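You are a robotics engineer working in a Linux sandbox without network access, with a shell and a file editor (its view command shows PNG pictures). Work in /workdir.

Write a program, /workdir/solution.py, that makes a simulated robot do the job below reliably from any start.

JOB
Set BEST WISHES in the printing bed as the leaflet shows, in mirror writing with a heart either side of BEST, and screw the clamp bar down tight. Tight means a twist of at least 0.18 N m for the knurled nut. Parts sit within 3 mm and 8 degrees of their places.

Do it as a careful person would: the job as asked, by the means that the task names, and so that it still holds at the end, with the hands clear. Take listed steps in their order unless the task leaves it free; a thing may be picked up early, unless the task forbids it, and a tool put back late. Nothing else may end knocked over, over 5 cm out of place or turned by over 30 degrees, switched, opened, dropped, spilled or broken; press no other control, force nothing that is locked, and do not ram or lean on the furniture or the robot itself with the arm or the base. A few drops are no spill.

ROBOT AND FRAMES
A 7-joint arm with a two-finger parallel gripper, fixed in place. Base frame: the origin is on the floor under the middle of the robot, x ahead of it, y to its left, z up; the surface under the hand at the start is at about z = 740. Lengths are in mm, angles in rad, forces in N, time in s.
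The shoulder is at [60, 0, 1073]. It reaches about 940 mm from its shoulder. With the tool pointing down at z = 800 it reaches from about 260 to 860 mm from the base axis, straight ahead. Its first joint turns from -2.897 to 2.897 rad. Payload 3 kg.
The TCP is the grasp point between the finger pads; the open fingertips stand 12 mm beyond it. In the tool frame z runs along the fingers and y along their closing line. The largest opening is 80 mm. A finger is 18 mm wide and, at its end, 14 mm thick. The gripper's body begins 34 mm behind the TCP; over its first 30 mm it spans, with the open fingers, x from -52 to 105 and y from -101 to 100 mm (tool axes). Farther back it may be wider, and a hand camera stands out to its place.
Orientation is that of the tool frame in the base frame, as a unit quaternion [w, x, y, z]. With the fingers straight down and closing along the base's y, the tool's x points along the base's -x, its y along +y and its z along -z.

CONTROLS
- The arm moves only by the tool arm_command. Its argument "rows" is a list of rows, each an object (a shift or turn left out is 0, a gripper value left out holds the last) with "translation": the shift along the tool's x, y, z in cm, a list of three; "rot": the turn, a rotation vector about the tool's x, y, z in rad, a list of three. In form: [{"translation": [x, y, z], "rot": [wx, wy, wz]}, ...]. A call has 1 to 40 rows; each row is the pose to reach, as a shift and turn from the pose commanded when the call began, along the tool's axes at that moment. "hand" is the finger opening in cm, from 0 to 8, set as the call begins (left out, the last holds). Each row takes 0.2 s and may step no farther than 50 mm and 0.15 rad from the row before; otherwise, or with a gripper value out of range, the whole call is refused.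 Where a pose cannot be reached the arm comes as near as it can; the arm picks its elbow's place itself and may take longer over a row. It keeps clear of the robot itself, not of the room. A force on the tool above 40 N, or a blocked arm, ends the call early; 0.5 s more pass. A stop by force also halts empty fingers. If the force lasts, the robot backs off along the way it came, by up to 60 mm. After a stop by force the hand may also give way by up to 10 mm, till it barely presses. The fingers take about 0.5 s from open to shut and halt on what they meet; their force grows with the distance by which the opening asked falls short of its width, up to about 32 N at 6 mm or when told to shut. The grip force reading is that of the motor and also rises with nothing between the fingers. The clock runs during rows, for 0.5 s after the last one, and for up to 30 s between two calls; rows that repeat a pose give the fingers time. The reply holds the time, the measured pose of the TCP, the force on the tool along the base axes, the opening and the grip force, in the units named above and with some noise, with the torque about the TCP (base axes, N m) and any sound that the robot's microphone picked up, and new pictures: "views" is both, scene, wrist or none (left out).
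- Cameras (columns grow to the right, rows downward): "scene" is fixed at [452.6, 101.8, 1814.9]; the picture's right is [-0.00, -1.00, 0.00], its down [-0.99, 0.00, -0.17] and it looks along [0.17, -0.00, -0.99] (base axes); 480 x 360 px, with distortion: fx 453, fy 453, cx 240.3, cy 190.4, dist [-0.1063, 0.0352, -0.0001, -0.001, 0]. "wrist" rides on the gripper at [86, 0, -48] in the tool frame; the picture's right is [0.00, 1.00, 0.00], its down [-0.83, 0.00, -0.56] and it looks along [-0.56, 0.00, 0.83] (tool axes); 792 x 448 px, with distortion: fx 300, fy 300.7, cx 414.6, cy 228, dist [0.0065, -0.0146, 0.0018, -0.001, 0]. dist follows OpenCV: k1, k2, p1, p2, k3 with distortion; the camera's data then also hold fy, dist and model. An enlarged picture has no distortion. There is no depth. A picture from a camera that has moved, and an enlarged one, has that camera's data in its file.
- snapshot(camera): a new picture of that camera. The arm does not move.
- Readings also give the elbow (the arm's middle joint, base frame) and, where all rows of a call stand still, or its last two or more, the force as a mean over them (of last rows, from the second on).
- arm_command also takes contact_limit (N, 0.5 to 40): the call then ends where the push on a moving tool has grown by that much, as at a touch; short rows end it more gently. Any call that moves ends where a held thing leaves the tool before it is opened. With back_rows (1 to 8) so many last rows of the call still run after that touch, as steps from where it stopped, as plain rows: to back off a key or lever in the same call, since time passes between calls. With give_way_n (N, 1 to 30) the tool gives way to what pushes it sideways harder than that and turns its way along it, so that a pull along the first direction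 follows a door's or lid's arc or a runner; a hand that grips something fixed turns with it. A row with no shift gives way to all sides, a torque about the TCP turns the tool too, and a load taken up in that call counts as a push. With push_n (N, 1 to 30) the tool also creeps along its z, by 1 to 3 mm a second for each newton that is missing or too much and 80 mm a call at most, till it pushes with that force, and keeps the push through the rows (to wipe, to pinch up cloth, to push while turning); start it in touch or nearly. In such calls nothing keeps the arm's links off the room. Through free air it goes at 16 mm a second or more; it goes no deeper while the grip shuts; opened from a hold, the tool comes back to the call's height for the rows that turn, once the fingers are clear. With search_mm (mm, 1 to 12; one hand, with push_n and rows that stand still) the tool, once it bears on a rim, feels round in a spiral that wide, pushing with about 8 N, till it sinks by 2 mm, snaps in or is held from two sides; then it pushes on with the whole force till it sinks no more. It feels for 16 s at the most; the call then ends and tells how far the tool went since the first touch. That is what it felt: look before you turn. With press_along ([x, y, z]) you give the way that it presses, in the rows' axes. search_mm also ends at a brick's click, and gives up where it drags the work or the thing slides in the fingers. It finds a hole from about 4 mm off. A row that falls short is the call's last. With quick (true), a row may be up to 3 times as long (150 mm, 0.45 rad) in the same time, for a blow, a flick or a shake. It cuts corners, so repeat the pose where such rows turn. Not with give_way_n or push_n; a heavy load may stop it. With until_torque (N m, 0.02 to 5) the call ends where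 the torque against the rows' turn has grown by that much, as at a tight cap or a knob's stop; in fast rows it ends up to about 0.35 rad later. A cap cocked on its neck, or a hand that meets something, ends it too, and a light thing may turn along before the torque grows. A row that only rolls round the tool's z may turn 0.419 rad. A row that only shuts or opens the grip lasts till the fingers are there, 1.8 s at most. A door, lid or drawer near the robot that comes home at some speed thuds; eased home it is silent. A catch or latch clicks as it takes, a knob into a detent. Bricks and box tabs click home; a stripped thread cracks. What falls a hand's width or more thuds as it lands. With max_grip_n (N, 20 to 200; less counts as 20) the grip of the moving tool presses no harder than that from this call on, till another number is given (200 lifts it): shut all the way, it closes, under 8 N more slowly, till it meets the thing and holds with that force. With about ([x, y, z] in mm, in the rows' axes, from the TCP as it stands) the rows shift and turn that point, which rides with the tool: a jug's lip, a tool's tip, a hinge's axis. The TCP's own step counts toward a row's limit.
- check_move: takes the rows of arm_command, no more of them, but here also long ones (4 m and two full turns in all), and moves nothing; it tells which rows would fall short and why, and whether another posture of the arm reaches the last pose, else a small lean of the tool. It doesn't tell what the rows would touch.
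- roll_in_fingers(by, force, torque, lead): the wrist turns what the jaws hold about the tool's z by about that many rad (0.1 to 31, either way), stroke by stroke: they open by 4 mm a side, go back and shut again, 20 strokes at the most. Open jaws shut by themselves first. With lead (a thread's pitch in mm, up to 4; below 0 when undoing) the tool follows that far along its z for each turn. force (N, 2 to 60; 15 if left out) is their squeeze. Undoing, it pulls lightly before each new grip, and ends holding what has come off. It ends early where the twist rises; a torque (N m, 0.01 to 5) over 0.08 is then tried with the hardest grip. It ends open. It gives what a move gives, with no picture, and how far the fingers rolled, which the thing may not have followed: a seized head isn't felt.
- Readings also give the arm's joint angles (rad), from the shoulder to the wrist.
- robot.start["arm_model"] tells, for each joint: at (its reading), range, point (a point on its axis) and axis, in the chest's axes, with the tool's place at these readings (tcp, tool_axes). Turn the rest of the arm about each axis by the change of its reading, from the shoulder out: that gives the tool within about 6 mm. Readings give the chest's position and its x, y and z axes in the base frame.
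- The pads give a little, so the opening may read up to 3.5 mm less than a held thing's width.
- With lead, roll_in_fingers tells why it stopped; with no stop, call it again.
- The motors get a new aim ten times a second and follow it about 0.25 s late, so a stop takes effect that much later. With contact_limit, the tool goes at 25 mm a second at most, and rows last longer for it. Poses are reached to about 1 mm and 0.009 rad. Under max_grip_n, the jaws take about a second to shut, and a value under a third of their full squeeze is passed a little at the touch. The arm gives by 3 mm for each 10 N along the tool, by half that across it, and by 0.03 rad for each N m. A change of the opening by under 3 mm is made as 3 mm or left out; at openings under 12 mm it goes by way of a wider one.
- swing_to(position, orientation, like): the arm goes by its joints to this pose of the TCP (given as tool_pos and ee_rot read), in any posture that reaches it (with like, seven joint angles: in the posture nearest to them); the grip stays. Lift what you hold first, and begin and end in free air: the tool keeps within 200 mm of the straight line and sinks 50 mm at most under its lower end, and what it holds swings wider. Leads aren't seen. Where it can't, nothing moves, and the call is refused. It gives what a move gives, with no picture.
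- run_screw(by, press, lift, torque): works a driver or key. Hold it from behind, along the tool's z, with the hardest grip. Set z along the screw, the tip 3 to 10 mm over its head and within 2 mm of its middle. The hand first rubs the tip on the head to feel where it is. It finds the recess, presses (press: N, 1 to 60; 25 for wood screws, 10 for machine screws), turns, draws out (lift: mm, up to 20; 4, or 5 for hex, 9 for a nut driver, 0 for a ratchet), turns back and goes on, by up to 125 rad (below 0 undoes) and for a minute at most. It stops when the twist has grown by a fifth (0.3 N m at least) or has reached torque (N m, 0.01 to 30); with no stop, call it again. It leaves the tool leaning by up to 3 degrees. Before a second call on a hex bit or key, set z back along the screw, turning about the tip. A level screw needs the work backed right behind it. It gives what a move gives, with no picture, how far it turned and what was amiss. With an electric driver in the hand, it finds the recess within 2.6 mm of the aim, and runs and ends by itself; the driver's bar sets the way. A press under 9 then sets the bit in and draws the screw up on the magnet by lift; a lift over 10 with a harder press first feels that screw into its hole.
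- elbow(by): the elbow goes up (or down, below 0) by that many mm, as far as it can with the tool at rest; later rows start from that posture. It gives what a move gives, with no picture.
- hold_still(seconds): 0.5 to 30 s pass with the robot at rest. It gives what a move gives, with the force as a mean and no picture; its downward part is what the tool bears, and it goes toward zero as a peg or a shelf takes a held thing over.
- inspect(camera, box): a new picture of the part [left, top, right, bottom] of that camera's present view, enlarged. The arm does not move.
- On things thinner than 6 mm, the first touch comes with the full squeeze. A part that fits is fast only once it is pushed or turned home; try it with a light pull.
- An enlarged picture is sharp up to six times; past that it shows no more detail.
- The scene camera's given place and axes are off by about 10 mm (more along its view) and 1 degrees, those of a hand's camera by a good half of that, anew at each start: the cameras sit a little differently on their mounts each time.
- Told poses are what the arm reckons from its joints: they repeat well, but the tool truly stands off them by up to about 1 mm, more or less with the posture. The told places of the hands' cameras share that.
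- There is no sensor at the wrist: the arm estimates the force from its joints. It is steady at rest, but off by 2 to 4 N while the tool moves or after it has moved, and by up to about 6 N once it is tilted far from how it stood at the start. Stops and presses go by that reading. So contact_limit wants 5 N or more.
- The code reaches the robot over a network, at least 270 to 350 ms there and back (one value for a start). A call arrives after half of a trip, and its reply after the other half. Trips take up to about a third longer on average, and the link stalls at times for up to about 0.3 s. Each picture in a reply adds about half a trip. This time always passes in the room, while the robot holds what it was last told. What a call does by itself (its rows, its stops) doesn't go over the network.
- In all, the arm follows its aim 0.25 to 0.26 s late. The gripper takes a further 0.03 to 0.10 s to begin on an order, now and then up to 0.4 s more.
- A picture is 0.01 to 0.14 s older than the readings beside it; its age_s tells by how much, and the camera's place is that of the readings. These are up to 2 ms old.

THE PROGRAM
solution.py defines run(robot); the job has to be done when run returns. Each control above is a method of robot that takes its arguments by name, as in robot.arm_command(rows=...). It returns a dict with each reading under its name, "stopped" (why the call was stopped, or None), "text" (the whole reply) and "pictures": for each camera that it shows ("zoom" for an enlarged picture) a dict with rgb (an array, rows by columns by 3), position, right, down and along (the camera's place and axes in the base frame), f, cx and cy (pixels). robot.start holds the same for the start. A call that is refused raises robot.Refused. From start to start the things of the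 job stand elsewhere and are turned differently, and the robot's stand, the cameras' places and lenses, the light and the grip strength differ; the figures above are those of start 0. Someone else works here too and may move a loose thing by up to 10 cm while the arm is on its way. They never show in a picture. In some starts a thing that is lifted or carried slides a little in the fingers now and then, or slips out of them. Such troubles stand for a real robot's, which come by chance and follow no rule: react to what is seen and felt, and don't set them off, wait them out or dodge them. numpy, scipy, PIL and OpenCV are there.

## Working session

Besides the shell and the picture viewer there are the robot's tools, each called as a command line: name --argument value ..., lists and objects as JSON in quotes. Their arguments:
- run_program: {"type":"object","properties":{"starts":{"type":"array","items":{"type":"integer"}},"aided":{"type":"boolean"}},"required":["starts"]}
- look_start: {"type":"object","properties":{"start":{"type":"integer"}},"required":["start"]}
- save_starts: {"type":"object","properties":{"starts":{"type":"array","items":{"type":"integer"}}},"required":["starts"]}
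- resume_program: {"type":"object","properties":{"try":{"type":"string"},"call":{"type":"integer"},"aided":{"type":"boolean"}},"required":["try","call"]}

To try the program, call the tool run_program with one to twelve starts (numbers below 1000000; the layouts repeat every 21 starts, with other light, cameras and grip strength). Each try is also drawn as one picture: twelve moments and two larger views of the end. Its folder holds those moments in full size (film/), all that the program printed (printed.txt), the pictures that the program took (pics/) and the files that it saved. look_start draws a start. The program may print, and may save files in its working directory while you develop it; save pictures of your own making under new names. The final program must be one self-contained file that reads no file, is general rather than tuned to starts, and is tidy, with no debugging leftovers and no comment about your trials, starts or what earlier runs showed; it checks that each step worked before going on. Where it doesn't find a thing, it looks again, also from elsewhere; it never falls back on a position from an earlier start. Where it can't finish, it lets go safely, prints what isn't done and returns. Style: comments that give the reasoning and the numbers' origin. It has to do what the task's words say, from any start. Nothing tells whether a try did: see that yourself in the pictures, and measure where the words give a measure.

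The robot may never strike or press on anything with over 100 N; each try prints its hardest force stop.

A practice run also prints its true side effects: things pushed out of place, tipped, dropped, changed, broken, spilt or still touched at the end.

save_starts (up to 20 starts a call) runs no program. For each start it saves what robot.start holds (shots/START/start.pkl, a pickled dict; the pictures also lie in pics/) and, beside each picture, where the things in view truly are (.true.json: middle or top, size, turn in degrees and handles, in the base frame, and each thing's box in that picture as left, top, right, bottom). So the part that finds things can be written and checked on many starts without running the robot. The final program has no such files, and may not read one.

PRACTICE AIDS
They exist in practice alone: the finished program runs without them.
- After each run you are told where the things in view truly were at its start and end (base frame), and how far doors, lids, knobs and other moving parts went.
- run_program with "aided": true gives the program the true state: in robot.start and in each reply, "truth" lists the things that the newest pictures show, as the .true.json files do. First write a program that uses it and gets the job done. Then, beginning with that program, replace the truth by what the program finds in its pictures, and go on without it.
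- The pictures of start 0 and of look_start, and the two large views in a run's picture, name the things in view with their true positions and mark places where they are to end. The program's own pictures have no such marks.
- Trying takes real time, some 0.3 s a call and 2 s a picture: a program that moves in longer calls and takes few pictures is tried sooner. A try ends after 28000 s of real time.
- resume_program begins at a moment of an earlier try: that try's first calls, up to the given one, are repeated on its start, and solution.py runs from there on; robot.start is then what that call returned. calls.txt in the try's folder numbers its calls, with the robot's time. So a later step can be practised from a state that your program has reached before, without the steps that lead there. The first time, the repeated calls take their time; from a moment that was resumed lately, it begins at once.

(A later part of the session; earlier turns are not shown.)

```bash
cd /workdir && sed -n '/^class Job/,$p' solution.py | head -420
```

```text
class Job(Looker):
    """The leaflet's steps: the far row, the near row, the bar and the nuts."""

    def __init__(self, robot):
        super().__init__(robot)
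        # Mirror writing reads from right to left.
        rows = [[Seat(name, ((2.5 - k) * PITCH, y, PLATE)) for k, name in enumerate(reversed(row))]
                for row, y in ((FAR_ROW, ROW), (NEAR_ROW, -ROW))]
        self.studs = [Seat("nut", (x, 0, NUT_HOME)) for x in (STUD, -STUD)]
        self.steps = [*rows, [Seat("bar", (0, 0, SPACER_TOP))], self.studs]
        self.dragged = None     # where the bed was left after it had been pulled nearer
        self.setbacks = 0       # since the last step forward

    def open_steps(self):
        filled = [part.seat for part in self.world.seated]
        steps = [[seat for seat in step if seat not in filled] for step in self.steps]
        return [step for step in steps if step]

    def open_seats(self):
        return [seat for step in self.open_steps() for seat in step]

    def work(self):
        """Goes on till all shows seated, or eight setbacks running have brought it no further."""
        lost = True
        for _ in range(100):        # 15 parts, and far more second tries than they ever need
            seated = len(self.world.seated)
            try:
                if lost:
                    self.take_stock((0, 0.5, -0.5)[self.setbacks % 3])
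                    lost = False
                self.planner.whim = max(self.setbacks - 2, 0)
                if self.open_steps():
                    self.advance(self.open_steps()[0])
                elif self.check_seats():
                    return
                if len(self.world.seated) != seated:
                    self.setbacks = 0
            # A fit to a picture that shows next to nothing may fail in its numbers, too.
            except (Setback, self.robot.Refused, ValueError, IndexError, cv2.error) as setback:
                print(f"Setback: {setback}")
                self.setbacks, lost = self.setbacks + 1, True
                if self.setbacks > 7:
                    return

    def take_stock(self, turned):
        """Forgets the loose parts and finds all anew, looking from a side turned by that angle."""
        self.free_hand()
        if not self.bed:
            self.get_bearings()
        self.world.parts = [self.bed] + self.world.seated
        self.check_seats()
        self.survey(turned, [seat.name for seat in self.open_seats()])
        for seat in self.open_seats():
            for part in self.world.named(seat.name):
                if part.shape is not NUT and self.is_home(part.frame, seat):
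                    part.seat = seat

    def is_home(self, frame, seat):
        """Within the task's 3 mm and 8 degrees, less what a fit may be off."""
        frame = inverse(self.bed.frame) @ frame
        distance, angle = apart(frame, seat.nearest(frame))
        return distance < 2.5 and (frame[2, 2] > 0.99 if seat.name == "nut" else angle < 0.12)

    def home_of(self, part, seat):
        """The pose in a seat that is nearest to the part's own."""
        return self.bed.frame @ seat.nearest(inverse(self.bed.frame) @ part.frame)

    def shows_home(self, view, part, seat):
        """Whether the picture shows the right part right down in its seat, the right way round."""
        view = view.but(self.world.covers(part))
        frame = fit([view], part.shape, self.home_of(part, seat), 1.5, loose((1, 1, 0.5), 0.02))
        score, seen = judge([view], part.shape, frame, trust=0.3)
        # Its neighbours hide much of it, so it may score less than a part that stands free.
        good = score > 0.3 and seen.name in (seat.name, None) and self.is_home(seen.frame, seat)
        return good

    def check_seats(self):
        """Looks whether all that was seated still is. What shows amiss twice no longer counts, till
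        it shows home again: a fallen part may have hidden it or pressed it over."""
        view = self.locate_bed()
        for part in self.amiss:
            if part.seat in self.open_seats():
                part.frame = self.home_of(part, part.seat)
                self.world.parts.append(part)
        amiss = [part for part in self.world.seated if not self.shows_home(view, part, part.seat)]
        if amiss:
            view = self.look(carry(self.bed.frame, BED.corners), 250, self.ahead + 1.2, 0.2, 0.25)
            self.follow_bed(view, self.bed.frame, 3)
            amiss = [part for part in amiss if not self.shows_home(view, part, part.seat)]
            self.world.parts = [part for part in self.world.parts if part not in amiss]
        self.check_studs(view.but(self.world.covers(self.bed)))
        self.amiss = amiss
        return not amiss

    def check_studs(self, view):
        """Takes note of nuts that sit on a stud, at any height, and haven't been drawn tight."""
        for seat in self.studs:
            if seat in self.open_seats():
                home, known = self.bed.frame @ seat.frames[0], loose((0.5, 0.5, 2), 0.03)
                frames = [fit([view], NUT, shifted(home, Z * rise), 2, known)
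                          for rise in range(-4, 9, 3)]
                score, nut = best_of([view], NUT, frames)
                if score > 0.5:     # a bare spacer is a light disc, too
                    self.world.parts.append(nut)

    # --- choosing what to do next ---

    def goals(self, seat):
        lift = Z * (NUT_ON - NUT_HOME) * (seat.name == "nut")
        return [Target(shifted(self.bed.frame @ frame, lift), 0, None) for frame in seat.frames]

    def stud_under(self, part):
        """The seat of the stud on which a nut sits, or None."""
        for seat in self.studs if part.shape is NUT else ():
            x, y, z = (inverse(self.bed.frame @ seat.frames[0]) @ part.frame)[:3, 3]
            if math.hypot(x, y) < 4 and -4 < z < STUD_TOP - NUT_HOME + 2:
                return seat
        return None

    def movable(self, name):
        """The loose parts of that name. A pull on a nut on its stud, or on anything under a nut or
        under the bar, could lift the bed."""
        world, over = self.world, {"nut": (), "bar": ("nut",)}.get(name, ("nut", "bar"))
        if any(part.name in over and (part.seat or self.stud_under(part)) for part in world.parts):
            return []
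        return [part for part in world.named(name) if not self.stud_under(part)]

    def advance(self, seats):
        """Makes one move toward filling one of the seats."""
        world, planner = self.world, self.planner
        if self.clear_bed():
            return
        for nut in world.named("nut"):
            if self.stud_under(nut) in seats:
                return self.grip_on_stud(nut, self.stud_under(nut))
        self.make_room()
        wanted = [(seat, part) for seat in seats for part in self.movable(seat.name)]
        # A block whose glyph is hidden may be a missing one; set upright, it can be read.
        wanted += [(seat, part) for seat in seats for part in self.movable(None)
                   if seat.name in GLYPHS and not world.named(seat.name)]
        names = " or ".join(seat.name for seat in seats)
        if not wanted:
            raise Setback(f"no {names} can be found")
        if self.fetch(wanted, direct=True):
            return
        # A part that is needed later may be in the way. The spare blocks have to stay put.
        later = {part for seat in self.open_seats() for part in self.movable(seat.name)}
        places = [part.middle for _, part in wanted]
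        places += [self.goals(seat)[0].frame[:3, 3] for seat in seats]
        for part in later:
            if any(0 < math.dist(part.middle, place) < 45 + part.shape.radius for place in places):
                stops = planner.stops(part, STANDING)
                for move in planner.moves(part, part.frame, grips_of(part.shape), stops):
                    return self.move(part, *move, None)
        self.shove(wanted[0][1])
        raise Setback(f"no {names} can be gripped")

    def fetch(self, wanted, direct):
        """Makes the least bold move of any part toward its seat; tells whether there was one.
        A pinch may fail over and over, so it takes turns with a shove."""
        steps = 3 if self.setbacks in (2, 4, 6) else 4
        for boldness, (seat, part) in itertools.product(range(steps), wanted):
            move = self.planner.plan(part, self.goals(seat), boldness, direct)
            if move:
                self.move(part, *move, seat)
                return True
        return False

    def clear_bed(self):
        """Takes the highest of the parts that have fallen on the bed to the mat, as others may lie
        under it or lean on it. Tells whether there was one."""
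        seats = {seat.name: seat for step in self.steps for seat in step}
        fallen = [part for name in (*seats, None) for part in self.movable(name)
                  if self.over_bed(part.middle)]
        if fallen:
            part = max(fallen, key=lambda part: part.corners[:, 2].max())
            if not self.fetch([(seats[part.name or "heart"], part)], direct=False):
                self.shove(part)
                raise Setback(f"the {part.name or 'block'} on the bed can't be gripped")
            if not self.over_bed(part.middle):
                self.take_stock(0)
        return bool(fallen)

    def shove(self, part):
        """Pushes a part out of a corner with the shut fingers, too gently to move the bed."""
        arm, found = self.arm, self.planner.way_out(part, heading(self.bed.frame[:3, 0]))
        if found:
            tool, push = found
            self.travel(above(tool), 0)
            if self.lower(tool) < 2:
                self.go(between(arm.aim, shifted(arm.aim, push), 3), contact_limit=TOUCH)
            self.let_go(None)

    def make_room(self):
        """Slides the bed a little, once, if it lies too far off or too near the leaflet. The grip
        is across the rails of its near row, which the bar would cover."""
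        bed, planner, arm = self.bed, self.planner, self.arm
        covered = any(part.shape is BAR for part in self.world.seated)
        dragged = self.dragged is not None and apart(self.dragged, bed.frame)[0] < 15
        if covered or dragged or planner.hardship(bed.frame) < 0.75:
            return
        goal = planner.better_place(bed)
        if goal is None:
            return
        grips = [Grip(downward((0, -ROW, PLATE + 13.5), angle), 38.9, 47.9, 0, False)
                 for angle in (0, math.pi)]
        for grip, _ in planner.moves(bed, bed.frame, grips, [Target(goal, 0, goal)]):
            self.travel(above(bed.frame @ grip.hold), grip.opening)
            if not self.follow_bed(self.picture(bed.corners), bed.frame, 3):
                raise Setback("the bed has moved")
            self.clasp(bed.frame @ grip.hold, grip)
            way = between(arm.aim, goal @ inverse(bed.frame) @ arm.aim, 4, 0.02)
            self.go(way, contact_limit=25)      # it slides at about 9 N
            self.world.shift(bed, arm.tool @ inverse(grip.hold))
            self.let_go(grip.opening)
            self.locate_bed()
            self.dragged = bed.frame
            return

    # --- taking and setting down ---

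    def lower(self, goal, slow=6.0):
        """Comes down to a pose, the last mm slowly, till it touches. Gives the mm left."""
        near = above(goal, min(slow, self.arm.aim[2, 3] - goal[2, 3]))
        self.go(between(self.arm.aim, near) + between(near, goal, 2), contact_limit=TOUCH)
        return self.arm.tool[2, 3] - goal[2, 3]

    def clasp(self, tool, grip):
        """Comes down round a thing from above it, and shuts the fingers on it."""
        arm = self.arm
        self.go(between(arm.aim, above(tool, HOVER - 4)))
        if self.lower(tool) > 2.5:
            raise Setback("the fingers met something on their way down")
        self.go([arm.aim], 0)
        if not (fills(arm.gap, grip.width) if grip.width else 8 < arm.gap < grip.opening - 4):
            raise Setback(f"the fingers shut to a gap of {arm.gap} mm")

    def open_fingers(self, gap):
        """A stop by force halts the fingers wherever they are, so they are told again."""
        for _ in range(3):
            if not self.go([self.arm.aim], gap):
                return

    def let_go(self, gap):
        self.load = None
        self.open_fingers(gap)
        self.go(between(self.arm.aim, above(self.arm.aim), 14))

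    def glance_round(self, view, place):
        """Takes note of what has come to stand near a place since the survey."""
        self.notice(view, self.world.unexplained_near(view, place, 70, 75))

    def confirm(self, part, grip):
        """Hovers over a part, and fits and reads it afresh; tells if the grip still suits."""
        world, planner, shape = self.world, self.planner, part.shape
        hover = above(part.frame @ grip.hold)
        points = np.vstack([part.corners, around(part.middle, 45)])
        guesses = [nudged(part.frame, (0, 0, 0, 0, 0, mm / shape.radius))
                   for mm in ([0] if shape is NUT else range(-5, 6))]

        def best(views, found):
            frame = world.refit(views, shape, found[0][1], 2)
            if shape is NUT and not self.stud_under(part):
                frame = world.way_up(views, frame)
            return judge(views, shape, frame, trust=0.1)

        self.travel(hover, grip.opening)
        view = self.picture(points)
        views = [view.but(world.covers(part))]
        score, seen = best(views, search(views[0], shape, guesses, 8, 0.7, -Z))
        if score < 0.5:         # from so near, a part scores more unless something hides it
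            views = [other.but(world.covers(part)) for other in self.look_round(points, 215)]
            score, seen = best(views, search_space(views, shape, guesses, 8, 1))
            self.travel(hover, grip.opening)
        if score < SEEN:
            self.mistakes.append(part.middle)
            raise Setback(f"the {part.name or 'block'} isn't where it was")
        if shape is NUT:        # its turn doesn't show, and doesn't matter
            back = turn_vector(inverse(seen.frame) @ part.frame)[2]
            seen.frame = seen.frame @ upright(0 * Z, back)
        same = seen.name in (part.name, None) and apart(seen.frame, part.frame)[1] < 0.4
        part.name, part.frame = seen.name or part.name, seen.frame
        self.glance_round(view, part.middle)
        tool, least = part.frame @ grip.hold, least_room(grip) - 1      # two fits differ by 1 mm
        effort = planner.efforts(planner.gauge(part), [tool], [grip.opening], least)
        return same and np.isfinite(effort[0])

    def move(self, part, grip, target, seat):
        """Takes a part to its seat, or to a stop on the mat."""
        if not self.confirm(part, grip):
            return
        if target.rest is None and part.name != seat.name:
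            raise Setback("a block can't be read")
        self.clasp(part.frame @ grip.hold, grip)
        # The pads square and centre the part; along them, it is where the hand's error left it.
        error = inverse(part.frame @ grip.hold) @ self.arm.tool
        hold = grip.hold @ pose(error[:3, 3] * (1, 0, 1), turn(Y * turn_vector(error)[1]))
        self.load, self.grip = part, grip._replace(hold=hold)
        if self.go(between(self.arm.aim, above(self.arm.aim), 7)):
            raise Setback(f"the {part.name} can't be lifted")
        if target.rest is None:
            self.set_in(seat, inverse(self.bed.frame) @ target.frame)
        else:
            self.set_aside(target)

    def study_load(self):
        """Fits the part in the fingers, and tells whether it shows. It can have slid only along the
        pads and turned only about their closing line. Such a pose has to show better than the one
        that it was taken in, and the more so the more it is turned: a turn that hides a shaded
        face gains up to 0.5 a rad by that alone."""
        part, shape = self.load, self.load.shape
        view = self.picture(np.vstack([part.corners, around(part.middle, 22)]))
        tool, held = self.arm.tool, inverse(self.grip.hold)

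        def rated(frame, reach, shift, swing):
            known = loose((shift, 0.3, shift), (0.005, swing, 0.005), tool[:3, :3])
            frame = fit([view], shape, frame, reach, known)
            return judge([view], shape, frame)[0], frame

        def merit(entry):
            return entry[0] - 0.7 * apart(entry[1], part.frame)[1]

        slides = [pose((x, 0, z), turn(Y * swing / shape.radius))
                  for x, z, swing in grid((-4, 0, 4), (0, 4, 8), (-10, -5, 0, 5, 10))]
        kept = rated(part.frame, 1.5, 0.5, 0.02)
        slid = max((rated(tool @ slide @ held, 3, 4, 0.15) for slide in slides), key=merit)
        score, frame = slid if merit(slid) > merit(kept) + 0.04 else kept
        if score > SEEN:
            part.frame, self.grip = frame, self.grip._replace(hold=inverse(frame) @ tool)
        return score > SEEN

    def can_reach(self, frame):
        """Whether the load can be brought to that pose, and let go of there."""
        room, tool = self.planner.gauge(self.load), frame @ self.grip.hold
        gaps = self.arm.gap, self.grip.opening
        return np.isfinite(self.planner.efforts(room, [tool, tool], gaps, least=0)).all()

    def any_stop(self):
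        """A target on the mat for the load as it is held, upright if that can be; or None."""
        part, planner = self.load, self.planner
        others = planner.stops(part, LYING + [part.frame[:3, :3]])
        stops = planner.stops(part, STANDING)
        stops += [stop._replace(cost=stop.cost + 3) for stop in others]
        return next(planner.moves(part, None, [self.grip], stops), (None, None))[1]

    def set_aside(self, target=None):
        """Sets the load down on the mat: at the target if that can still be, or else anywhere."""
        part = self.load
        for _ in range(3):
            target = target or self.any_stop()
            if target is None:
                break
            self.travel(above(target.frame @ self.grip.hold))
            if self.grip.width:
                self.study_load()
            place = target.frame[:3, 3]
            self.glance_round(self.picture(around(place, 60)), place)
            near = carry(inverse(target.rest), self.world.obstacles(part))
            if self.can_reach(target.frame) and part.solid.distance(near).min() > -1:
                self.lower(shifted(target.frame @ self.grip.hold, -0.3 * Z), 10)
                self.let_go(self.grip.opening + WIDER)
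                part.frame = target.rest
                return
            target = None
        raise Setback(f"there is no place to set the {part.name} down")

    def feel_in(self):
        """Presses lightly on a rim and feels round for the way in. Tells whether it found one."""
        down = list(-self.arm.tool[2, :3])
        reply = self.robot.arm_command(rows=[{}] * 3, push_n=8, search_mm=3, press_along=down)
        return self.arm.restart(reply)["stopped"] is not None

    def insert(self, goal, sure):
        """Lowers the load from above into its place, and tells whether it got there to within
        3.5 mm: the tool's true height is off by up to 1 mm both here and where the part was taken.
        Unless the load's height in the fingers is sure, its way in is felt for in any case."""
        arm, name = self.arm, self.load.name
        entry = {"bar": STUD_TOP - SPACER_TOP, "nut": 2}.get(name, 10)  # where it may meet a rim
        self.go(between(arm.aim, above(goal, HOVER - 4)))
        if self.lower(above(goal, entry + 4), 4) >= 2:
            return False
        # The joints stick a little; the miss stays the same on the rest of the way down.
        miss = difference(above(goal, entry + 4), arm.tool)[:3] * (1, 1, 0)
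        self.lower(shifted(goal, miss - 2 * Z), entry + 6)
        sunk = sure and (arm.tool - goal)[2, 3] < min(0.8 * entry, 3.5) or self.feel_in()
        return sunk and (arm.tool - goal)[2, 3] < 3.5

    def set_in(self, seat, place):
        """Brings the load over its place in the bed, sees both from there, and lowers it."""
        part, bed, taken = self.load, self.bed, self.grip.hold
        for _ in range(4):
            self.travel(above(bed.frame @ place @ self.grip.hold))
            if not self.study_load():
                break
            if not self.follow_bed(self.picture(bed.corners), bed.frame, 3):
                self.locate_bed()
                continue
            if not self.can_reach(bed.frame @ place):
                return self.set_aside()
            goal = bed.frame @ place @ self.grip.hold
            # How far a nut has slid in the fingers is less sure than its rim is high.
            if self.insert(goal, part.shape is not NUT or apart(taken, self.grip.hold)[0] < 1.8):
                return self.screw(part, seat) if part.shape is NUT else self.release(part, seat)
            self.go(between(self.arm.aim, above(goal), 10))
        raise Setback(f"the {part.name} won't go into its place")

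    def release(self, part, seat, gap=None):
        """Lets go of a part in its seat, and looks whether it is home."""
        self.let_go(gap or self.grip.opening)
        view = self.picture(np.vstack([part.corners, self.bed.corners]))
        if not (self.follow_bed(view, self.bed.frame, 3) and self.shows_home(view, part, seat)):
            if not self.shows_home(self.locate_bed(), part, seat):
                raise Setback(f"the {part.name} isn't home")
        part.seat, part.frame = seat, self.home_of(part, seat)

    # --- the nuts ---

    def grip_on_stud(self, nut, seat):
        """Takes hold of a nut that already sits on its stud, and screws it down."""
        x, y, _ = (self.bed.frame @ seat.frames[0])[:3, 3]
```

run_program --starts '[3150,3151,3152,3153,3154,3157,3158,3160,3161,3162,3163,3167]' --aided false

```text
start 3150: the program ran to its end; ended at 1839 s after 813 calls; force stops 0; side effects: none; picture: runs/046_start3150/film.png
truly, at the start (base frame, mm): printing bed middle [776.0, 98.0, 763.0], turned -88.0 degrees; heart block middle [806.0, -90.0, 764.0], turned 126.0 degrees; letter b block middle [659.0, 373.0, 764.0], turned -144.0 degrees; letter e block middle [662.0, 219.0, 764.0], turned -52.0 degrees; letter s block middle [587.0, 131.0, 764.0], turned -144.0 degrees; letter t block middle [848.0, -248.0, 764.0], turned 21.0 degrees; heart block middle [786.0, 263.0, 764.0], turned 145.0 degrees; letter w block middle [647.0, 124.0, 764.0], turned 59.0 degrees; letter i block middle [855.0, 353.0, 764.0], turned 42.0 degrees; letter s block middle [817.0, -42.0, 764.0], turned -81.0 degrees; letter h block middle [763.0, -269.0, 764.0], turned -110.0 degrees; letter e block middle [724.0, 291.0, 764.0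], turned 150.0 degrees; letter s block middle [607.0, 55.0, 764.0], turned -70.0 degrees; clamp bar middle [503.0, 280.0, 754.0], turned -70.0 degrees; knurled nut middle [745.0, 468.0, 755.0], turned 46.0 degrees; knurled nut middle [825.0, -140.0, 755.0], turned 35.0 degrees
truly, at the end (base frame, mm): printing bed middle [774.0, 98.0, 763.0], turned -89.0 degrees; heart block middle [806.0, 147.0, 772.0], turned -89.0 degrees; letter b block middle [807.0, 70.0, 772.0], turned -89.0 degrees; letter e block middle [807.0, 89.0, 772.0], turned -89.0 degrees; letter s block middle [807.0, 108.0, 772.0], turned -89.0 degrees; letter t block middle [807.0, 128.0, 772.0], turned -89.0 degrees; heart block middle [807.0, 50.0, 772.0], turned -89.0 degrees; letter w block middle [743.0, 49.0, 772.0], turned -89.0 degrees; letter i block middle [743.0, 69.0, 772.0], turned -88.0 degrees; letter s block middle [742.0, 88.0, 772.0], turned -89.0 degrees; letter h block middle [742.0, 107.0, 772.0], turned 91.0 degrees; letter e block middle [742.0, 126.0, 772.0], turned -89.0 degrees; letter s block middle [741.0, 146.0, 772.0], turned -89.0 degrees; clamp bar middle [775.0, 97.0, 774.0], turned -89.0 degrees; knurled nut middle [773.0, 187.0, 778.0], turned -106.0 degrees; knurled nut middle [776.0, 9.0, 777.0], turned 175.0 degrees
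Setback: the heart has left the fingers
Setback: the I has left the fingers
Setback: the H isn't where it was
Setback: the E has left the fingers
Setback: the bar won't go into its place
The type is set and the clamp bar is screwed down.

start 3151: the program ran to its end; ended at 1008 s after 457 calls; force stops 0; side effects: none; picture: runs/046_start3151/film.png
truly, at the start (base frame, mm): printing bed middle [701.0, 47.0, 763.0], turned -89.0 degrees; heart block middle [690.0, -132.0, 764.0], turned -121.0 degrees; letter b block middle [644.0, 309.0, 764.0], turned -90.0 degrees; letter e block middle [725.0, 282.0, 764.0], turned 70.0 degrees; letter s block middle [511.0, -166.0, 764.0], turned 72.0 degrees; letter t block middle [765.0, -252.0, 764.0], turned -171.0 degrees; heart block middle [666.0, 236.0, 764.0], turned -171.0 degrees; letter w block middle [568.0, -232.0, 764.0], turned 136.0 degrees; letter i block middle [625.0, 416.0, 764.0], turned 159.0 degrees; letter s block middle [744.0, -107.0, 764.0], turned 23.0 degrees; letter h block middle [664.0, -202.0, 764.0], turned 24.0 degrees; letter e block middle [785.0, 187.0, 764.0], turned -164.0 degrees; letter s block middle [585.0, 125.0, 764.0], turned -47.0 degrees; clamp bar middle [498.0, 209.0, 756.0], turned 85.0 degrees; knurled nut middle [677.0, 405.0, 755.0], turned -148.0 degrees; knurled nut middle [808.0, -190.0, 755.0], turned -63.0 degrees
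truly, at the end (base frame, mm): printing bed middle [701.0, 48.0, 763.0], turned -89.0 degrees; heart block middle [733.0, 96.0, 772.0], turned -89.0 degrees; letter b block middle [733.0, 19.0, 772.0], turned -90.0 degrees; letter e block middle [734.0, 38.0, 772.0], turned -90.0 degrees; letter s block middle [734.0, 58.0, 772.0], turned -89.0 degrees; letter t block middle [733.0, 77.0, 772.0], turned -89.0 degrees; heart block middle [733.0, 0.0, 772.0], turned -89.0 degrees; letter w block middle [669.0, -1.0, 772.0], turned -89.0 degrees; letter i block middle [669.0, 18.0, 772.0], turned 91.0 degrees; letter s block middle [668.0, 96.0, 772.0], turned -89.0 degrees; letter h block middle [668.0, 57.0, 772.0], turned 91.0 degrees; letter e block middle [668.0, 76.0, 772.0], turned -89.0 degrees; letter s block middle [668.0, 38.0, 772.0], turned -89.0 degrees; clamp bar middle [701.0, 47.0, 774.0], turned 91.0 degrees; knurled nut middle [702.0, -42.0, 777.0], turned 24.0 degrees; knurled nut middle [700.0, 136.0, 778.0], turned 93.0 degrees
The type is set and the clamp bar is screwed down.

start 3152: the program ran to its end; ended at 1229 s after 534 calls; force stops 0; side effects: none; picture: runs/046_start3152/film.png
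truly, at the start (base frame, mm): printing bed middle [715.0, 100.0, 763.0], turned -90.0 degrees; heart block middle [622.0, -38.0, 764.0], turned -26.0 degrees; letter b block middle [760.0, 388.0, 764.0], turned 75.0 degrees; letter e block middle [749.0, 235.0, 764.0], turned 109.0 degrees; letter s block middle [603.0, 51.0, 764.0], turned -106.0 degrees; letter t block middle [622.0, -284.0, 764.0], turned -117.0 degrees; heart block middle [610.0, 262.0, 764.0], turned -41.0 degrees; letter w block middle [570.0, -192.0, 764.0], turned -68.0 degrees; letter i block middle [669.0, 397.0, 764.0], turned 144.0 degrees; letter s block middle [796.0, -52.0, 764.0], turned 139.0 degrees; letter h block middle [681.0, -292.0, 764.0], turned 140.0 degrees; letter e block middle [733.0, 308.0, 764.0], turned -6.0 degrees; letter s block middle [590.0, 331.0, 764.0], turned 22.0 degrees; clamp bar middle [486.0, 53.0, 756.0], turned 50.0 degrees; knurled nut middle [770.0, 450.0, 755.0], turned -108.0 degrees; knurled nut middle [616.0, -217.0, 755.0], turned 23.0 degrees
truly, at the end (base frame, mm): printing bed middle [715.0, 100.0, 763.0], turned -90.0 degrees; heart block middle [747.0, 52.0, 772.0], turned -90.0 degrees; letter b block middle [747.0, 71.0, 772.0], turned -90.0 degrees; letter e block middle [683.0, 129.0, 772.0], turned -90.0 degrees; letter s block middle [748.0, 109.0, 772.0], turned -90.0 degrees; letter t block middle [748.0, 129.0, 772.0], turned -90.0 degrees; heart block middle [748.0, 149.0, 772.0], turned -90.0 degrees; letter w block middle [683.0, 52.0, 772.0], turned -90.0 degrees; letter i block middle [683.0, 71.0, 772.0], turned 90.0 degrees; letter s block middle [683.0, 149.0, 772.0], turned -90.0 degrees; letter h block middle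 [682.0, 110.0, 772.0], turned 90.0 degrees; letter e block middle [748.0, 91.0, 772.0], turned -90.0 degrees; letter s block middle [683.0, 90.0, 772.0], turned -90.0 degrees; clamp bar middle [716.0, 99.0, 774.0], turned 90.0 degrees; knurled nut middle [715.0, 189.0, 778.0], turned 124.0 degrees; knurled nut middle [715.0, 11.0, 777.0], turned -157.0 degrees
The type is set and the clamp bar is screwed down.

start 3153: the program ran to its end; ended at 1539 s after 680 calls; force stops 0; side effects: none; picture: runs/046_start3153/film.png
truly, at the start (base frame, mm): printing bed middle [715.0, 150.0, 763.0], turned -90.0 degrees; heart block middle [754.0, 15.0, 764.0], turned -107.0 degrees; letter b block middle [610.0, 390.0, 764.0], turned 61.0 degrees; letter e block middle [761.0, 290.0, 764.0], turned 96.0 degrees; letter s block middle [507.0, 179.0, 764.0], turned -70.0 degrees; letter t block middle [846.0, -109.0, 759.0], turned -101.0 degrees; heart block middle [710.0, 301.0, 764.0], turned 21.0 degrees; letter w block middle [542.0, 99.0, 764.0], turned 80.0 degrees; letter i block middle [654.0, 543.0, 764.0], turned -61.0 degrees; letter s block middle [653.0, 9.0, 764.0], turned 153.0 degrees; letter h block middle [762.0, -179.0, 764.0], turned 152.0 degrees; letter e block middle [659.0, 343.0, 764.0], turned -56.0 degrees; letter s block middle [524.0, 131.0, 764.0], turned -84.0 degrees; clamp bar middle [466.0, -63.0, 754.0], turned 111.0 degrees; knurled nut middle [616.0, 466.0, 755.0], turned 23.0 degrees; knurled nut middle [736.0, -236.0, 755.0], turned 48.0 degrees
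truly, at the end (base frame, mm): printing bed middle [715.0, 150.0, 763.0], turned -90.0 degrees; heart block middle [748.0, 198.0, 772.0], turned -90.0 degrees; letter b block middle [747.0, 121.0, 772.0], turned -90.0 degrees; letter e block middle [683.0, 180.0, 772.0], turned -90.0 degrees; letter s block middle [683.0, 198.0, 772.0], turned -90.0 degrees; letter t block middle [747.0, 179.0, 772.0], turned -90.0 degrees; heart block middle [747.0, 102.0, 772.0], turned -90.0 degrees; letter w block middle [684.0, 102.0, 772.0], turned -90.0 degrees; letter i block middle [684.0, 120.0, 772.0], turned 90.0 degrees; letter s block middle [748.0, 160.0, 772.0], turned -90.0 degrees; letter h block middle [683.0, 159.0, 772.0], turned 90.0 degrees; letter e block middle [748.0, 140.0, 772.0], turned -90.0 degrees; letter s block middle [683.0, 140.0, 772.0], turned -90.0 degrees; clamp bar middle [716.0, 149.0, 774.0], turned 90.0 degrees; knurled nut middle [715.0, 239.0, 778.0], turned 104.0 degrees; knurled nut middle [715.0, 61.0, 777.0], turned 156.0 degrees
Setback: the B has left the fingers
Setback: the heart has left the fingers
The type is set and the clamp bar is screwed down.

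start 3154: the program ran to its end; ended at 1171 s after 540 calls; force stops 0; side effects: none; picture: runs/046_start3154/film.png
truly, at the start (base frame, mm): printing bed middle [726.0, 122.0, 763.0], turned -79.0 degrees; heart block middle [608.0, 88.0, 764.0], turned 14.0 degrees; letter b block middle [738.0, 533.0, 764.0], turned 177.0 degrees; letter e block middle [655.0, 291.0, 764.0], turned -148.0 degrees; letter s block middle [505.0, -75.0, 764.0], turned -73.0 degrees; letter t block middle [636.0, -225.0, 764.0], turned -36.0 degrees; heart block middle [797.0, 279.0, 764.0], turned 7.0 degrees; letter w block middle [470.0, 120.0, 748.0], turned -72.0 degrees; letter i block middle [738.0, 495.0, 764.0], turned -87.0 degrees; letter s block middle [753.0, -70.0, 764.0], turned 85.0 degrees; letter h block middle [612.0, -154.0, 764.0], turned -71.0 degrees; letter e block middle [621.0, 198.0, 764.0], turned 86.0 degrees; letter s block middle [603.0, 239.0, 764.0], turned -15.0 degrees; clamp bar middle [497.0, 275.0, 756.0], turned -59.0 degrees; knurled nut middle [668.0, 508.0, 755.0], turned 83.0 degrees; knurled nut middle [785.0, -169.0, 755.0], turned -142.0 degrees
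truly, at the end (base frame, mm): printing bed middle [720.0, 122.0, 763.0], turned -79.0 degrees; heart block middle [760.0, 81.0, 772.0], turned -80.0 degrees; letter b block middle [757.0, 100.0, 772.0], turned -79.0 degrees; letter e block middle [683.0, 145.0, 772.0], turned -79.0 degrees; letter s block middle [750.0, 138.0, 772.0], turned -79.0 degrees; letter t block middle [746.0, 158.0, 772.0], turned -79.0 degrees; heart block middle [742.0, 176.0, 772.0], turned -79.0 degrees; letter w block middle [697.0, 69.0, 772.0], turned -79.0 degrees; letter i block middle [694.0, 88.0, 772.0], turned -79.0 degrees; letter s block middle [679.0, 165.0, 772.0], turned -79.0 degrees; letter h block middle [686.0, 126.0, 772.0], turned -79.0 degrees; letter e block middle [754.0, 119.0, 772.0], turned -79.0 degrees; letter s block middle [689.0, 107.0, 772.0], turned -79.0 degrees; clamp bar middle [720.0, 122.0, 774.0], turned -79.0 degrees; knurled nut middle [703.0, 210.0, 778.0], turned -165.0 degrees; knurled nut middle [736.0, 35.0, 777.0], turned 21.0 degrees
Setback: the fingers shut to a gap of 0.0 mm
The type is set and the clamp bar is screwed down.

start 3157: the program ran to its end; ended at 1081 s after 485 calls; force stops 1, the hardest at 40 N; side effects: none; picture: runs/046_start3157/film.png
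truly, at the start (base frame, mm): printing bed middle [628.0, 128.0, 763.0], turned -65.0 degrees; heart block middle [730.0, -62.0, 764.0], turned -134.0 degrees; letter b block middle [714.0, 403.0, 764.0], turned 127.0 degrees; letter e block middle [742.0, 352.0, 764.0], turned -60.0 degrees; letter s block middle [477.0, -57.0, 756.0], turned -2.0 degrees; letter t block middle [659.0, -129.0, 764.0], turned -103.0 degrees; heart block middle [804.0, 267.0, 764.0], turned -2.0 degrees; letter w block middle [373.0, -61.0, 756.0], turned -136.0 degrees; letter i block middle [772.0, 469.0, 764.0], turned -81.0 degrees; letter s block middle [768.0, 0.0, 764.0], turned -143.0 degrees; letter h block middle [733.0, -210.0, 764.0], turned -177.0 degrees; letter e block middle [736.0, 304.0, 764.0], turned 164.0 degrees; letter s block middle [553.0, 459.0, 764.0], turned 140.0 degrees; clamp bar middle [479.0, 341.0, 755.0], turned 83.0 degrees; knurled nut middle [702.0, 548.0, 755.0], turned 173.0 degrees; knurled nut middle [691.0, -216.0, 755.0], turned -55.0 degrees
truly, at the end (base frame, mm): printing bed middle [627.0, 128.0, 763.0], turned -66.0 degrees; heart block middle [637.0, 186.0, 772.0], turned -65.0 degrees; letter b block middle [669.0, 114.0, 772.0], turned -66.0 degrees; letter e block middle [661.0, 133.0, 772.0], turned -66.0 degrees; letter s block middle [654.0, 150.0, 772.0], turned -66.0 degrees; letter t block middle [645.0, 168.0, 772.0], turned -66.0 degrees; heart block middle [677.0, 97.0, 772.0], turned -66.0 degrees; letter w block middle [618.0, 71.0, 772.0], turned -66.0 degrees; letter i block middle [611.0, 88.0, 772.0], turned -66.0 degrees; letter s block middle [578.0, 159.0, 772.0], turned -66.0 degrees; letter h block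 middle [594.0, 123.0, 772.0], turned 114.0 degrees; letter e block middle [586.0, 142.0, 772.0], turned -66.0 degrees; letter s block middle [602.0, 106.0, 772.0], turned -66.0 degrees; clamp bar middle [628.0, 129.0, 774.0], turned 114.0 degrees; knurled nut middle [664.0, 47.0, 777.0], turned -15.0 degrees; knurled nut middle [591.0, 209.0, 778.0], turned 47.0 degrees
The type is set and the clamp bar is screwed down.

start 3158: the program ran to its end; ended at 1133 s after 532 calls; force stops 0; side effects: none; picture: runs/046_start3158/film.png
truly, at the start (base frame, mm): printing bed middle [715.0, 150.0, 763.0], turned -90.0 degrees; heart block middle [792.0, -26.0, 764.0], turned 161.0 degrees; letter b block middle [697.0, 386.0, 764.0], turned -18.0 degrees; letter e block middle [786.0, 295.0, 764.0], turned 7.0 degrees; letter s block middle [447.0, -82.0, 748.0], turned -54.0 degrees; letter t block middle [631.0, -124.0, 764.0], turned 4.0 degrees; heart block middle [746.0, 312.0, 764.0], turned 41.0 degrees; letter w block middle [585.0, -191.0, 764.0], turned -65.0 degrees; letter i block middle [752.0, 452.0, 764.0], turned 59.0 degrees; letter s block middle [796.0, 227.0, 764.0], turned -19.0 degrees; letter h block middle [739.0, -242.0, 764.0], turned -31.0 degrees; letter e block middle [623.0, 287.0, 764.0], turned 33.0 degrees; letter s block middle [537.0, 288.0, 764.0], turned 21.0 degrees; clamp bar middle [468.0, 28.0, 755.0], turned -150.0 degrees; knurled nut middle [614.0, 527.0, 755.0], turned -38.0 degrees; knurled nut middle [687.0, -268.0, 755.0], turned -45.0 degrees
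truly, at the end (base frame, mm): printing bed middle [715.0, 151.0, 763.0], turned -90.0 degrees; heart block middle [747.0, 199.0, 772.0], turned -90.0 degrees; letter b block middle [747.0, 121.0, 772.0], turned -90.0 degrees; letter e block middle [683.0, 180.0, 772.0], turned -90.0 degrees; letter s block middle [683.0, 199.0, 772.0], turned -90.0 degrees; letter t block middle [747.0, 180.0, 772.0], turned -90.0 degrees; heart block middle [747.0, 102.0, 772.0], turned -90.0 degrees; letter w block middle [683.0, 102.0, 772.0], turned -90.0 degrees; letter i block middle [683.0, 122.0, 772.0], turned 90.0 degrees; letter s block middle [682.0, 141.0, 772.0], turned -90.0 degrees; letter h block middle [683.0, 161.0, 772.0], turned -91.0 degrees; letter e block middle [747.0, 141.0, 772.0], turned -90.0 degrees; letter s block middle [747.0, 160.0, 772.0], turned -90.0 degrees; clamp bar middle [715.0, 151.0, 774.0], turned -90.0 degrees; knurled nut middle [715.0, 240.0, 778.0], turned 59.0 degrees; knurled nut middle [715.0, 62.0, 777.0], turned 139.0 degrees
Setback: the S isn't where it was
The type is set and the clamp bar is screwed down.

start 3160: the program ran to its end; ended at 1026 s after 481 calls; force stops 0; side effects: none; picture: runs/046_start3160/film.png
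truly, at the start (base frame, mm): printing bed middle [711.0, 145.0, 763.0], turned -112.0 degrees; heart block middle [793.0, -27.0, 764.0], turned 33.0 degrees; letter b block middle [731.0, 454.0, 764.0], turned -84.0 degrees; letter e block middle [758.0, 300.0, 764.0], turned -122.0 degrees; letter s block middle [534.0, 7.0, 764.0], turned -125.0 degrees; letter t block middle [765.0, -200.0, 764.0], turned -19.0 degrees; heart block middle [635.0, 290.0, 764.0], turned -87.0 degrees; letter w block middle [474.0, -5.0, 759.0], turned -102.0 degrees; letter i block middle [673.0, 340.0, 764.0], turned 62.0 degrees; letter s block middle [696.0, -57.0, 764.0], turned 177.0 degrees; letter h block middle [613.0, -173.0, 764.0], turned 61.0 degrees; letter e block middle [675.0, 294.0, 764.0], turned 12.0 degrees; letter s block middle [476.0, 120.0, 756.0], turned 175.0 degrees; clamp bar middle [495.0, 325.0, 756.0], turned -76.0 degrees; knurled nut middle [738.0, 497.0, 755.0], turned -86.0 degrees; knurled nut middle [819.0, -197.0, 755.0], turned -115.0 degrees
truly, at the end (base frame, mm): printing bed middle [711.0, 145.0, 763.0], turned -112.0 degrees; heart block middle [759.0, 178.0, 772.0], turned -112.0 degrees; letter b block middle [730.0, 105.0, 772.0], turned -112.0 degrees; letter e block middle [692.0, 184.0, 772.0], turned -112.0 degrees; letter s block middle [677.0, 149.0, 772.0], turned -112.0 degrees; letter t block middle [752.0, 159.0, 772.0], turned -112.0 degrees; heart block middle [722.0, 88.0, 772.0], turned -113.0 degrees; letter w block middle [663.0, 112.0, 772.0], turned -112.0 degrees; letter i block middle [670.0, 130.0, 772.0], turned 68.0 degrees; letter s block middle [700.0, 202.0, 772.0], turned -111.0 degrees; letter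 h block middle [684.0, 166.0, 772.0], turned 68.0 degrees; letter e block middle [737.0, 123.0, 772.0], turned -113.0 degrees; letter s block middle [745.0, 142.0, 772.0], turned -112.0 degrees; clamp bar middle [711.0, 145.0, 774.0], turned -112.0 degrees; knurled nut middle [677.0, 62.0, 777.0], turned 108.0 degrees; knurled nut middle [745.0, 227.0, 778.0], turned -37.0 degrees
The type is set and the clamp bar is screwed down.

start 3161: the program ran to its end; ended at 1085 s after 520 calls; force stops 0; side effects: none; picture: runs/046_start3161/film.png
truly, at the start (base frame, mm): printing bed middle [762.0, 201.0, 763.0], turned 93.0 degrees; heart block middle [827.0, -63.0, 764.0], turned -177.0 degrees; letter b block middle [805.0, 449.0, 764.0], turned 4.0 degrees; letter e block middle [815.0, 357.0, 764.0], turned -148.0 degrees; letter s block middle [577.0, -29.0, 764.0], turned -42.0 degrees; letter t block middle [714.0, -256.0, 764.0], turned -40.0 degrees; heart block middle [659.0, 341.0, 764.0], turned 155.0 degrees; letter w block middle [515.0, 6.0, 756.0], turned -8.0 degrees; letter i block middle [741.0, 423.0, 764.0], turned 164.0 degrees; letter s block middle [745.0, 2.0, 764.0], turned -60.0 degrees; letter h block middle [765.0, -146.0, 764.0], turned -80.0 degrees; letter e block middle [738.0, 353.0, 764.0], turned -72.0 degrees; letter s block middle [579.0, 422.0, 764.0], turned -27.0 degrees; clamp bar middle [527.0, 170.0, 756.0], turned -24.0 degrees; knurled nut middle [690.0, 548.0, 755.0], turned 91.0 degrees; knurled nut middle [770.0, -225.0, 755.0], turned -23.0 degrees
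truly, at the end (base frame, mm): printing bed middle [762.0, 200.0, 763.0], turned 93.0 degrees; heart block middle [792.0, 251.0, 772.0], turned -87.0 degrees; letter b block middle [795.0, 173.0, 772.0], turned -87.0 degrees; letter e block middle [728.0, 227.0, 772.0], turned -87.0 degrees; letter s block middle [730.0, 188.0, 772.0], turned -87.0 degrees; letter t block middle [793.0, 231.0, 772.0], turned -87.0 degrees; heart block middle [796.0, 154.0, 772.0], turned -87.0 degrees; letter w block middle [733.0, 150.0, 772.0], turned -87.0 degrees; letter i block middle [731.0, 169.0, 772.0], turned 94.0 degrees; letter s block middle [727.0, 247.0, 772.0], turned -87.0 degrees; letter h block middle [729.0, 208.0, 772.0], turned -87.0 degrees; letter e block middle [795.0, 192.0, 772.0], turned -87.0 degrees; letter s block middle [794.0, 212.0, 772.0], turned -87.0 degrees; clamp bar middle [762.0, 201.0, 774.0], turned -87.0 degrees; knurled nut middle [757.0, 289.0, 778.0], turned 107.0 degrees; knurled nut middle [767.0, 111.0, 777.0], turned 170.0 degrees
Setback: the heart isn't where it was
The type is set and the clamp bar is screwed down.

start 3162: the program ran to its end; ended at 1190 s after 505 calls; force stops 0; side effects: none; picture: runs/046_start3162/film.png
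truly, at the start (base frame, mm): printing bed middle [802.0, 136.0, 763.0], turned 89.0 degrees; heart block middle [768.0, -9.0, 764.0], turned -11.0 degrees; letter b block middle [683.0, 384.0, 764.0], turned 158.0 degrees; letter e block middle [746.0, 318.0, 764.0], turned 81.0 degrees; letter s block middle [646.0, -165.0, 764.0], turned 173.0 degrees; letter t block middle [822.0, -188.0, 764.0], turned 75.0 degrees; heart block middle [658.0, 258.0, 764.0], turned 109.0 degrees; letter w block middle [508.0, -127.0, 748.0], turned 96.0 degrees; letter i block middle [779.0, 486.0, 764.0], turned 48.0 degrees; letter s block middle [722.0, 22.0, 764.0], turned -18.0 degrees; letter h block middle [813.0, -285.0, 764.0], turned 78.0 degrees; letter e block middle [683.0, 111.0, 764.0], turned -3.0 degrees; letter s block middle [582.0, 445.0, 764.0], turned -104.0 degrees; clamp bar middle [558.0, 88.0, 756.0], turned -99.0 degrees; knurled nut middle [690.0, 441.0, 755.0], turned -26.0 degrees; knurled nut middle [684.0, -179.0, 755.0], turned 100.0 degrees
truly, at the end (base frame, mm): printing bed middle [773.0, 159.0, 763.0], turned 89.0 degrees; heart block middle [806.0, 207.0, 772.0], turned -91.0 degrees; letter b block middle [804.0, 129.0, 772.0], turned -92.0 degrees; letter e block middle [741.0, 189.0, 772.0], turned -91.0 degrees; letter s block middle [806.0, 169.0, 772.0], turned -91.0 degrees; letter t block middle [806.0, 187.0, 772.0], turned -91.0 degrees; heart block middle [804.0, 110.0, 772.0], turned -91.0 degrees; letter w block middle [740.0, 111.0, 772.0], turned -91.0 degrees; letter i block middle [740.0, 130.0, 772.0], turned -91.0 degrees; letter s block middle [740.0, 150.0, 772.0], turned -91.0 degrees; letter h block middle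 [740.0, 169.0, 772.0], turned 89.0 degrees; letter e block middle [806.0, 149.0, 772.0], turned -91.0 degrees; letter s block middle [741.0, 208.0, 772.0], turned -91.0 degrees; clamp bar middle [774.0, 158.0, 774.0], turned -91.0 degrees; knurled nut middle [775.0, 248.0, 778.0], turned 160.0 degrees; knurled nut middle [771.0, 70.0, 777.0], turned -77.0 degrees
The type is set and the clamp bar is screwed down.

start 3163: the program ran to its end; ended at 1055 s after 474 calls; force stops 0; side effects: none; picture: runs/046_start3163/film.png
truly, at the start (base frame, mm): printing bed middle [715.0, 116.0, 763.0], turned -91.0 degrees; heart block middle [778.0, -107.0, 764.0], turned 51.0 degrees; letter b block middle [631.0, 512.0, 764.0], turned -30.0 degrees; letter e block middle [637.0, 295.0, 764.0], turned -158.0 degrees; letter s block middle [460.0, -171.0, 748.0], turned 102.0 degrees; letter t block middle [711.0, -216.0, 764.0], turned -148.0 degrees; heart block middle [697.0, 264.0, 764.0], turned -177.0 degrees; letter w block middle [580.0, -149.0, 764.0], turned 22.0 degrees; letter i block middle [749.0, 422.0, 764.0], turned 106.0 degrees; letter s block middle [740.0, -33.0, 764.0], turned 22.0 degrees; letter h block middle [752.0, -241.0, 764.0], turned -104.0 degrees; letter e block middle [768.0, 289.0, 764.0], turned -51.0 degrees; letter s block middle [510.0, 294.0, 764.0], turned -86.0 degrees; clamp bar middle [484.0, 121.0, 756.0], turned 135.0 degrees; knurled nut middle [698.0, 356.0, 755.0], turned 80.0 degrees; knurled nut middle [791.0, -176.0, 755.0], turned -94.0 degrees
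truly, at the end (base frame, mm): printing bed middle [716.0, 115.0, 763.0], turned -91.0 degrees; heart block middle [750.0, 163.0, 772.0], turned -91.0 degrees; letter b block middle [748.0, 85.0, 772.0], turned -92.0 degrees; letter e block middle [748.0, 105.0, 772.0], turned -91.0 degrees; letter s block middle [684.0, 164.0, 772.0], turned -91.0 degrees; letter t block middle [748.0, 143.0, 772.0], turned -91.0 degrees; heart block middle [747.0, 66.0, 772.0], turned -92.0 degrees; letter w block middle [683.0, 67.0, 772.0], turned -91.0 degrees; letter i block middle [683.0, 86.0, 772.0], turned -92.0 degrees; letter s block middle [683.0, 106.0, 772.0], turned -91.0 degrees; letter h block middle [683.0, 125.0, 772.0], turned -91.0 degrees; letter e block middle [684.0, 144.0, 772.0], turned -91.0 degrees; letter s block middle [749.0, 124.0, 772.0], turned -91.0 degrees; clamp bar middle [716.0, 114.0, 774.0], turned 89.0 degrees; knurled nut middle [714.0, 26.0, 777.0], turned -104.0 degrees; knurled nut middle [718.0, 204.0, 778.0], turned 26.0 degrees
The type is set and the clamp bar is screwed down.

start 3167: the program ran to its end; ended at 1232 s after 531 calls; force stops 0; side effects: none; picture: runs/046_start3167/film.png
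truly, at the start (base frame, mm): printing bed middle [715.0, 150.0, 763.0], turned -90.0 degrees; heart block middle [698.0, -63.0, 764.0], turned 69.0 degrees; letter b block middle [775.0, 462.0, 764.0], turned 93.0 degrees; letter e block middle [713.0, 382.0, 764.0], turned -13.0 degrees; letter s block middle [499.0, 182.0, 764.0], turned 33.0 degrees; letter t block middle [644.0, -111.0, 764.0], turned -10.0 degrees; heart block middle [635.0, 286.0, 764.0], turned 22.0 degrees; letter w block middle [497.0, 76.0, 764.0], turned 70.0 degrees; letter i block middle [731.0, 453.0, 764.0], turned 29.0 degrees; letter s block middle [708.0, 6.0, 764.0], turned 166.0 degrees; letter h block middle [812.0, -152.0, 764.0], turned -142.0 degrees; letter e block middle [737.0, 312.0, 764.0], turned -11.0 degrees; letter s block middle [463.0, 461.0, 748.0], turned -173.0 degrees; clamp bar middle [585.0, 150.0, 756.0], turned -90.0 degrees; knurled nut middle [745.0, 544.0, 755.0], turned -24.0 degrees; knurled nut middle [734.0, -224.0, 755.0], turned 88.0 degrees
truly, at the end (base frame, mm): printing bed middle [716.0, 150.0, 763.0], turned -91.0 degrees; heart block middle [749.0, 198.0, 772.0], turned -90.0 degrees; letter b block middle [747.0, 121.0, 772.0], turned -91.0 degrees; letter e block middle [748.0, 139.0, 772.0], turned -91.0 degrees; letter s block middle [749.0, 160.0, 772.0], turned -91.0 degrees; letter t block middle [748.0, 178.0, 772.0], turned -90.0 degrees; heart block middle [747.0, 101.0, 772.0], turned -91.0 degrees; letter w block middle [683.0, 102.0, 772.0], turned -90.0 degrees; letter i block middle [683.0, 121.0, 772.0], turned -91.0 degrees; letter s block middle [683.0, 140.0, 772.0], turned -90.0 degrees; letter h block middle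 [683.0, 159.0, 772.0], turned -90.0 degrees; letter e block middle [683.0, 179.0, 772.0], turned -91.0 degrees; letter s block middle [684.0, 199.0, 772.0], turned -90.0 degrees; clamp bar middle [716.0, 150.0, 774.0], turned -90.0 degrees; knurled nut middle [715.0, 61.0, 777.0], turned -150.0 degrees; knurled nut middle [716.0, 239.0, 778.0], turned -72.0 degrees
The type is set and the clamp bar is screwed down.
```

```bash
cd /workdir && ls runs/046_start3150 runs/046_start3150/film; ls runs/046_start3150/pics | tail -6; tail -30 runs/046_start3150/calls.txt | cut -c1-260; grep -n -i "force" runs/046_start3157/calls.txt | head -5 | cut -c1-300
```

```text
runs/046_start3150:
calls.txt
film
film.png
pics
printed.txt
solution.py

runs/046_start3150/film:
00_0s.png
01_54s.png
02_110s.png
03_157s.png
04_269s.png
05_412s.png
06_639s.png
07_840s.png
08_1040s.png
09_1220s.png
10_1512s.png
11_1839s.png
777_zoom.json
777_zoom.png
876_zoom.json
876_zoom.png
878_zoom.json
878_zoom.png
784 1764.0 s arm_command
785 1771.3 s arm_command
786 1777.4 s arm_command
787 1778.7 s arm_command
788 1781.1 s arm_command
789 1783.1 s arm_command
790 1784.2 s arm_command
791 1785.5 s arm_command
792 1787.6 s arm_command
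793 1795.0 s arm_command
794 1799.5 s arm_command
795 1800.8 s arm_command
796 1803.3 s arm_command
797 1805.3 s arm_command
798 1806.4 s arm_command
799 1807.7 s arm_command
800 1809.0 s arm_command
801 1811.5 s arm_command
802 1812.6 s arm_command
803 1814.3 s arm_command
804 1815.4 s arm_command
805 1816.6 s arm_command
806 1819.0 s arm_command
807 1826.2 s arm_command
808 1830.9 s arm_command
809 1832.2 s arm_command
810 1833.6 s arm_command
811 1834.0 s inspect
812 1838.5 s arm_command
813 1838.9 s inspect
```

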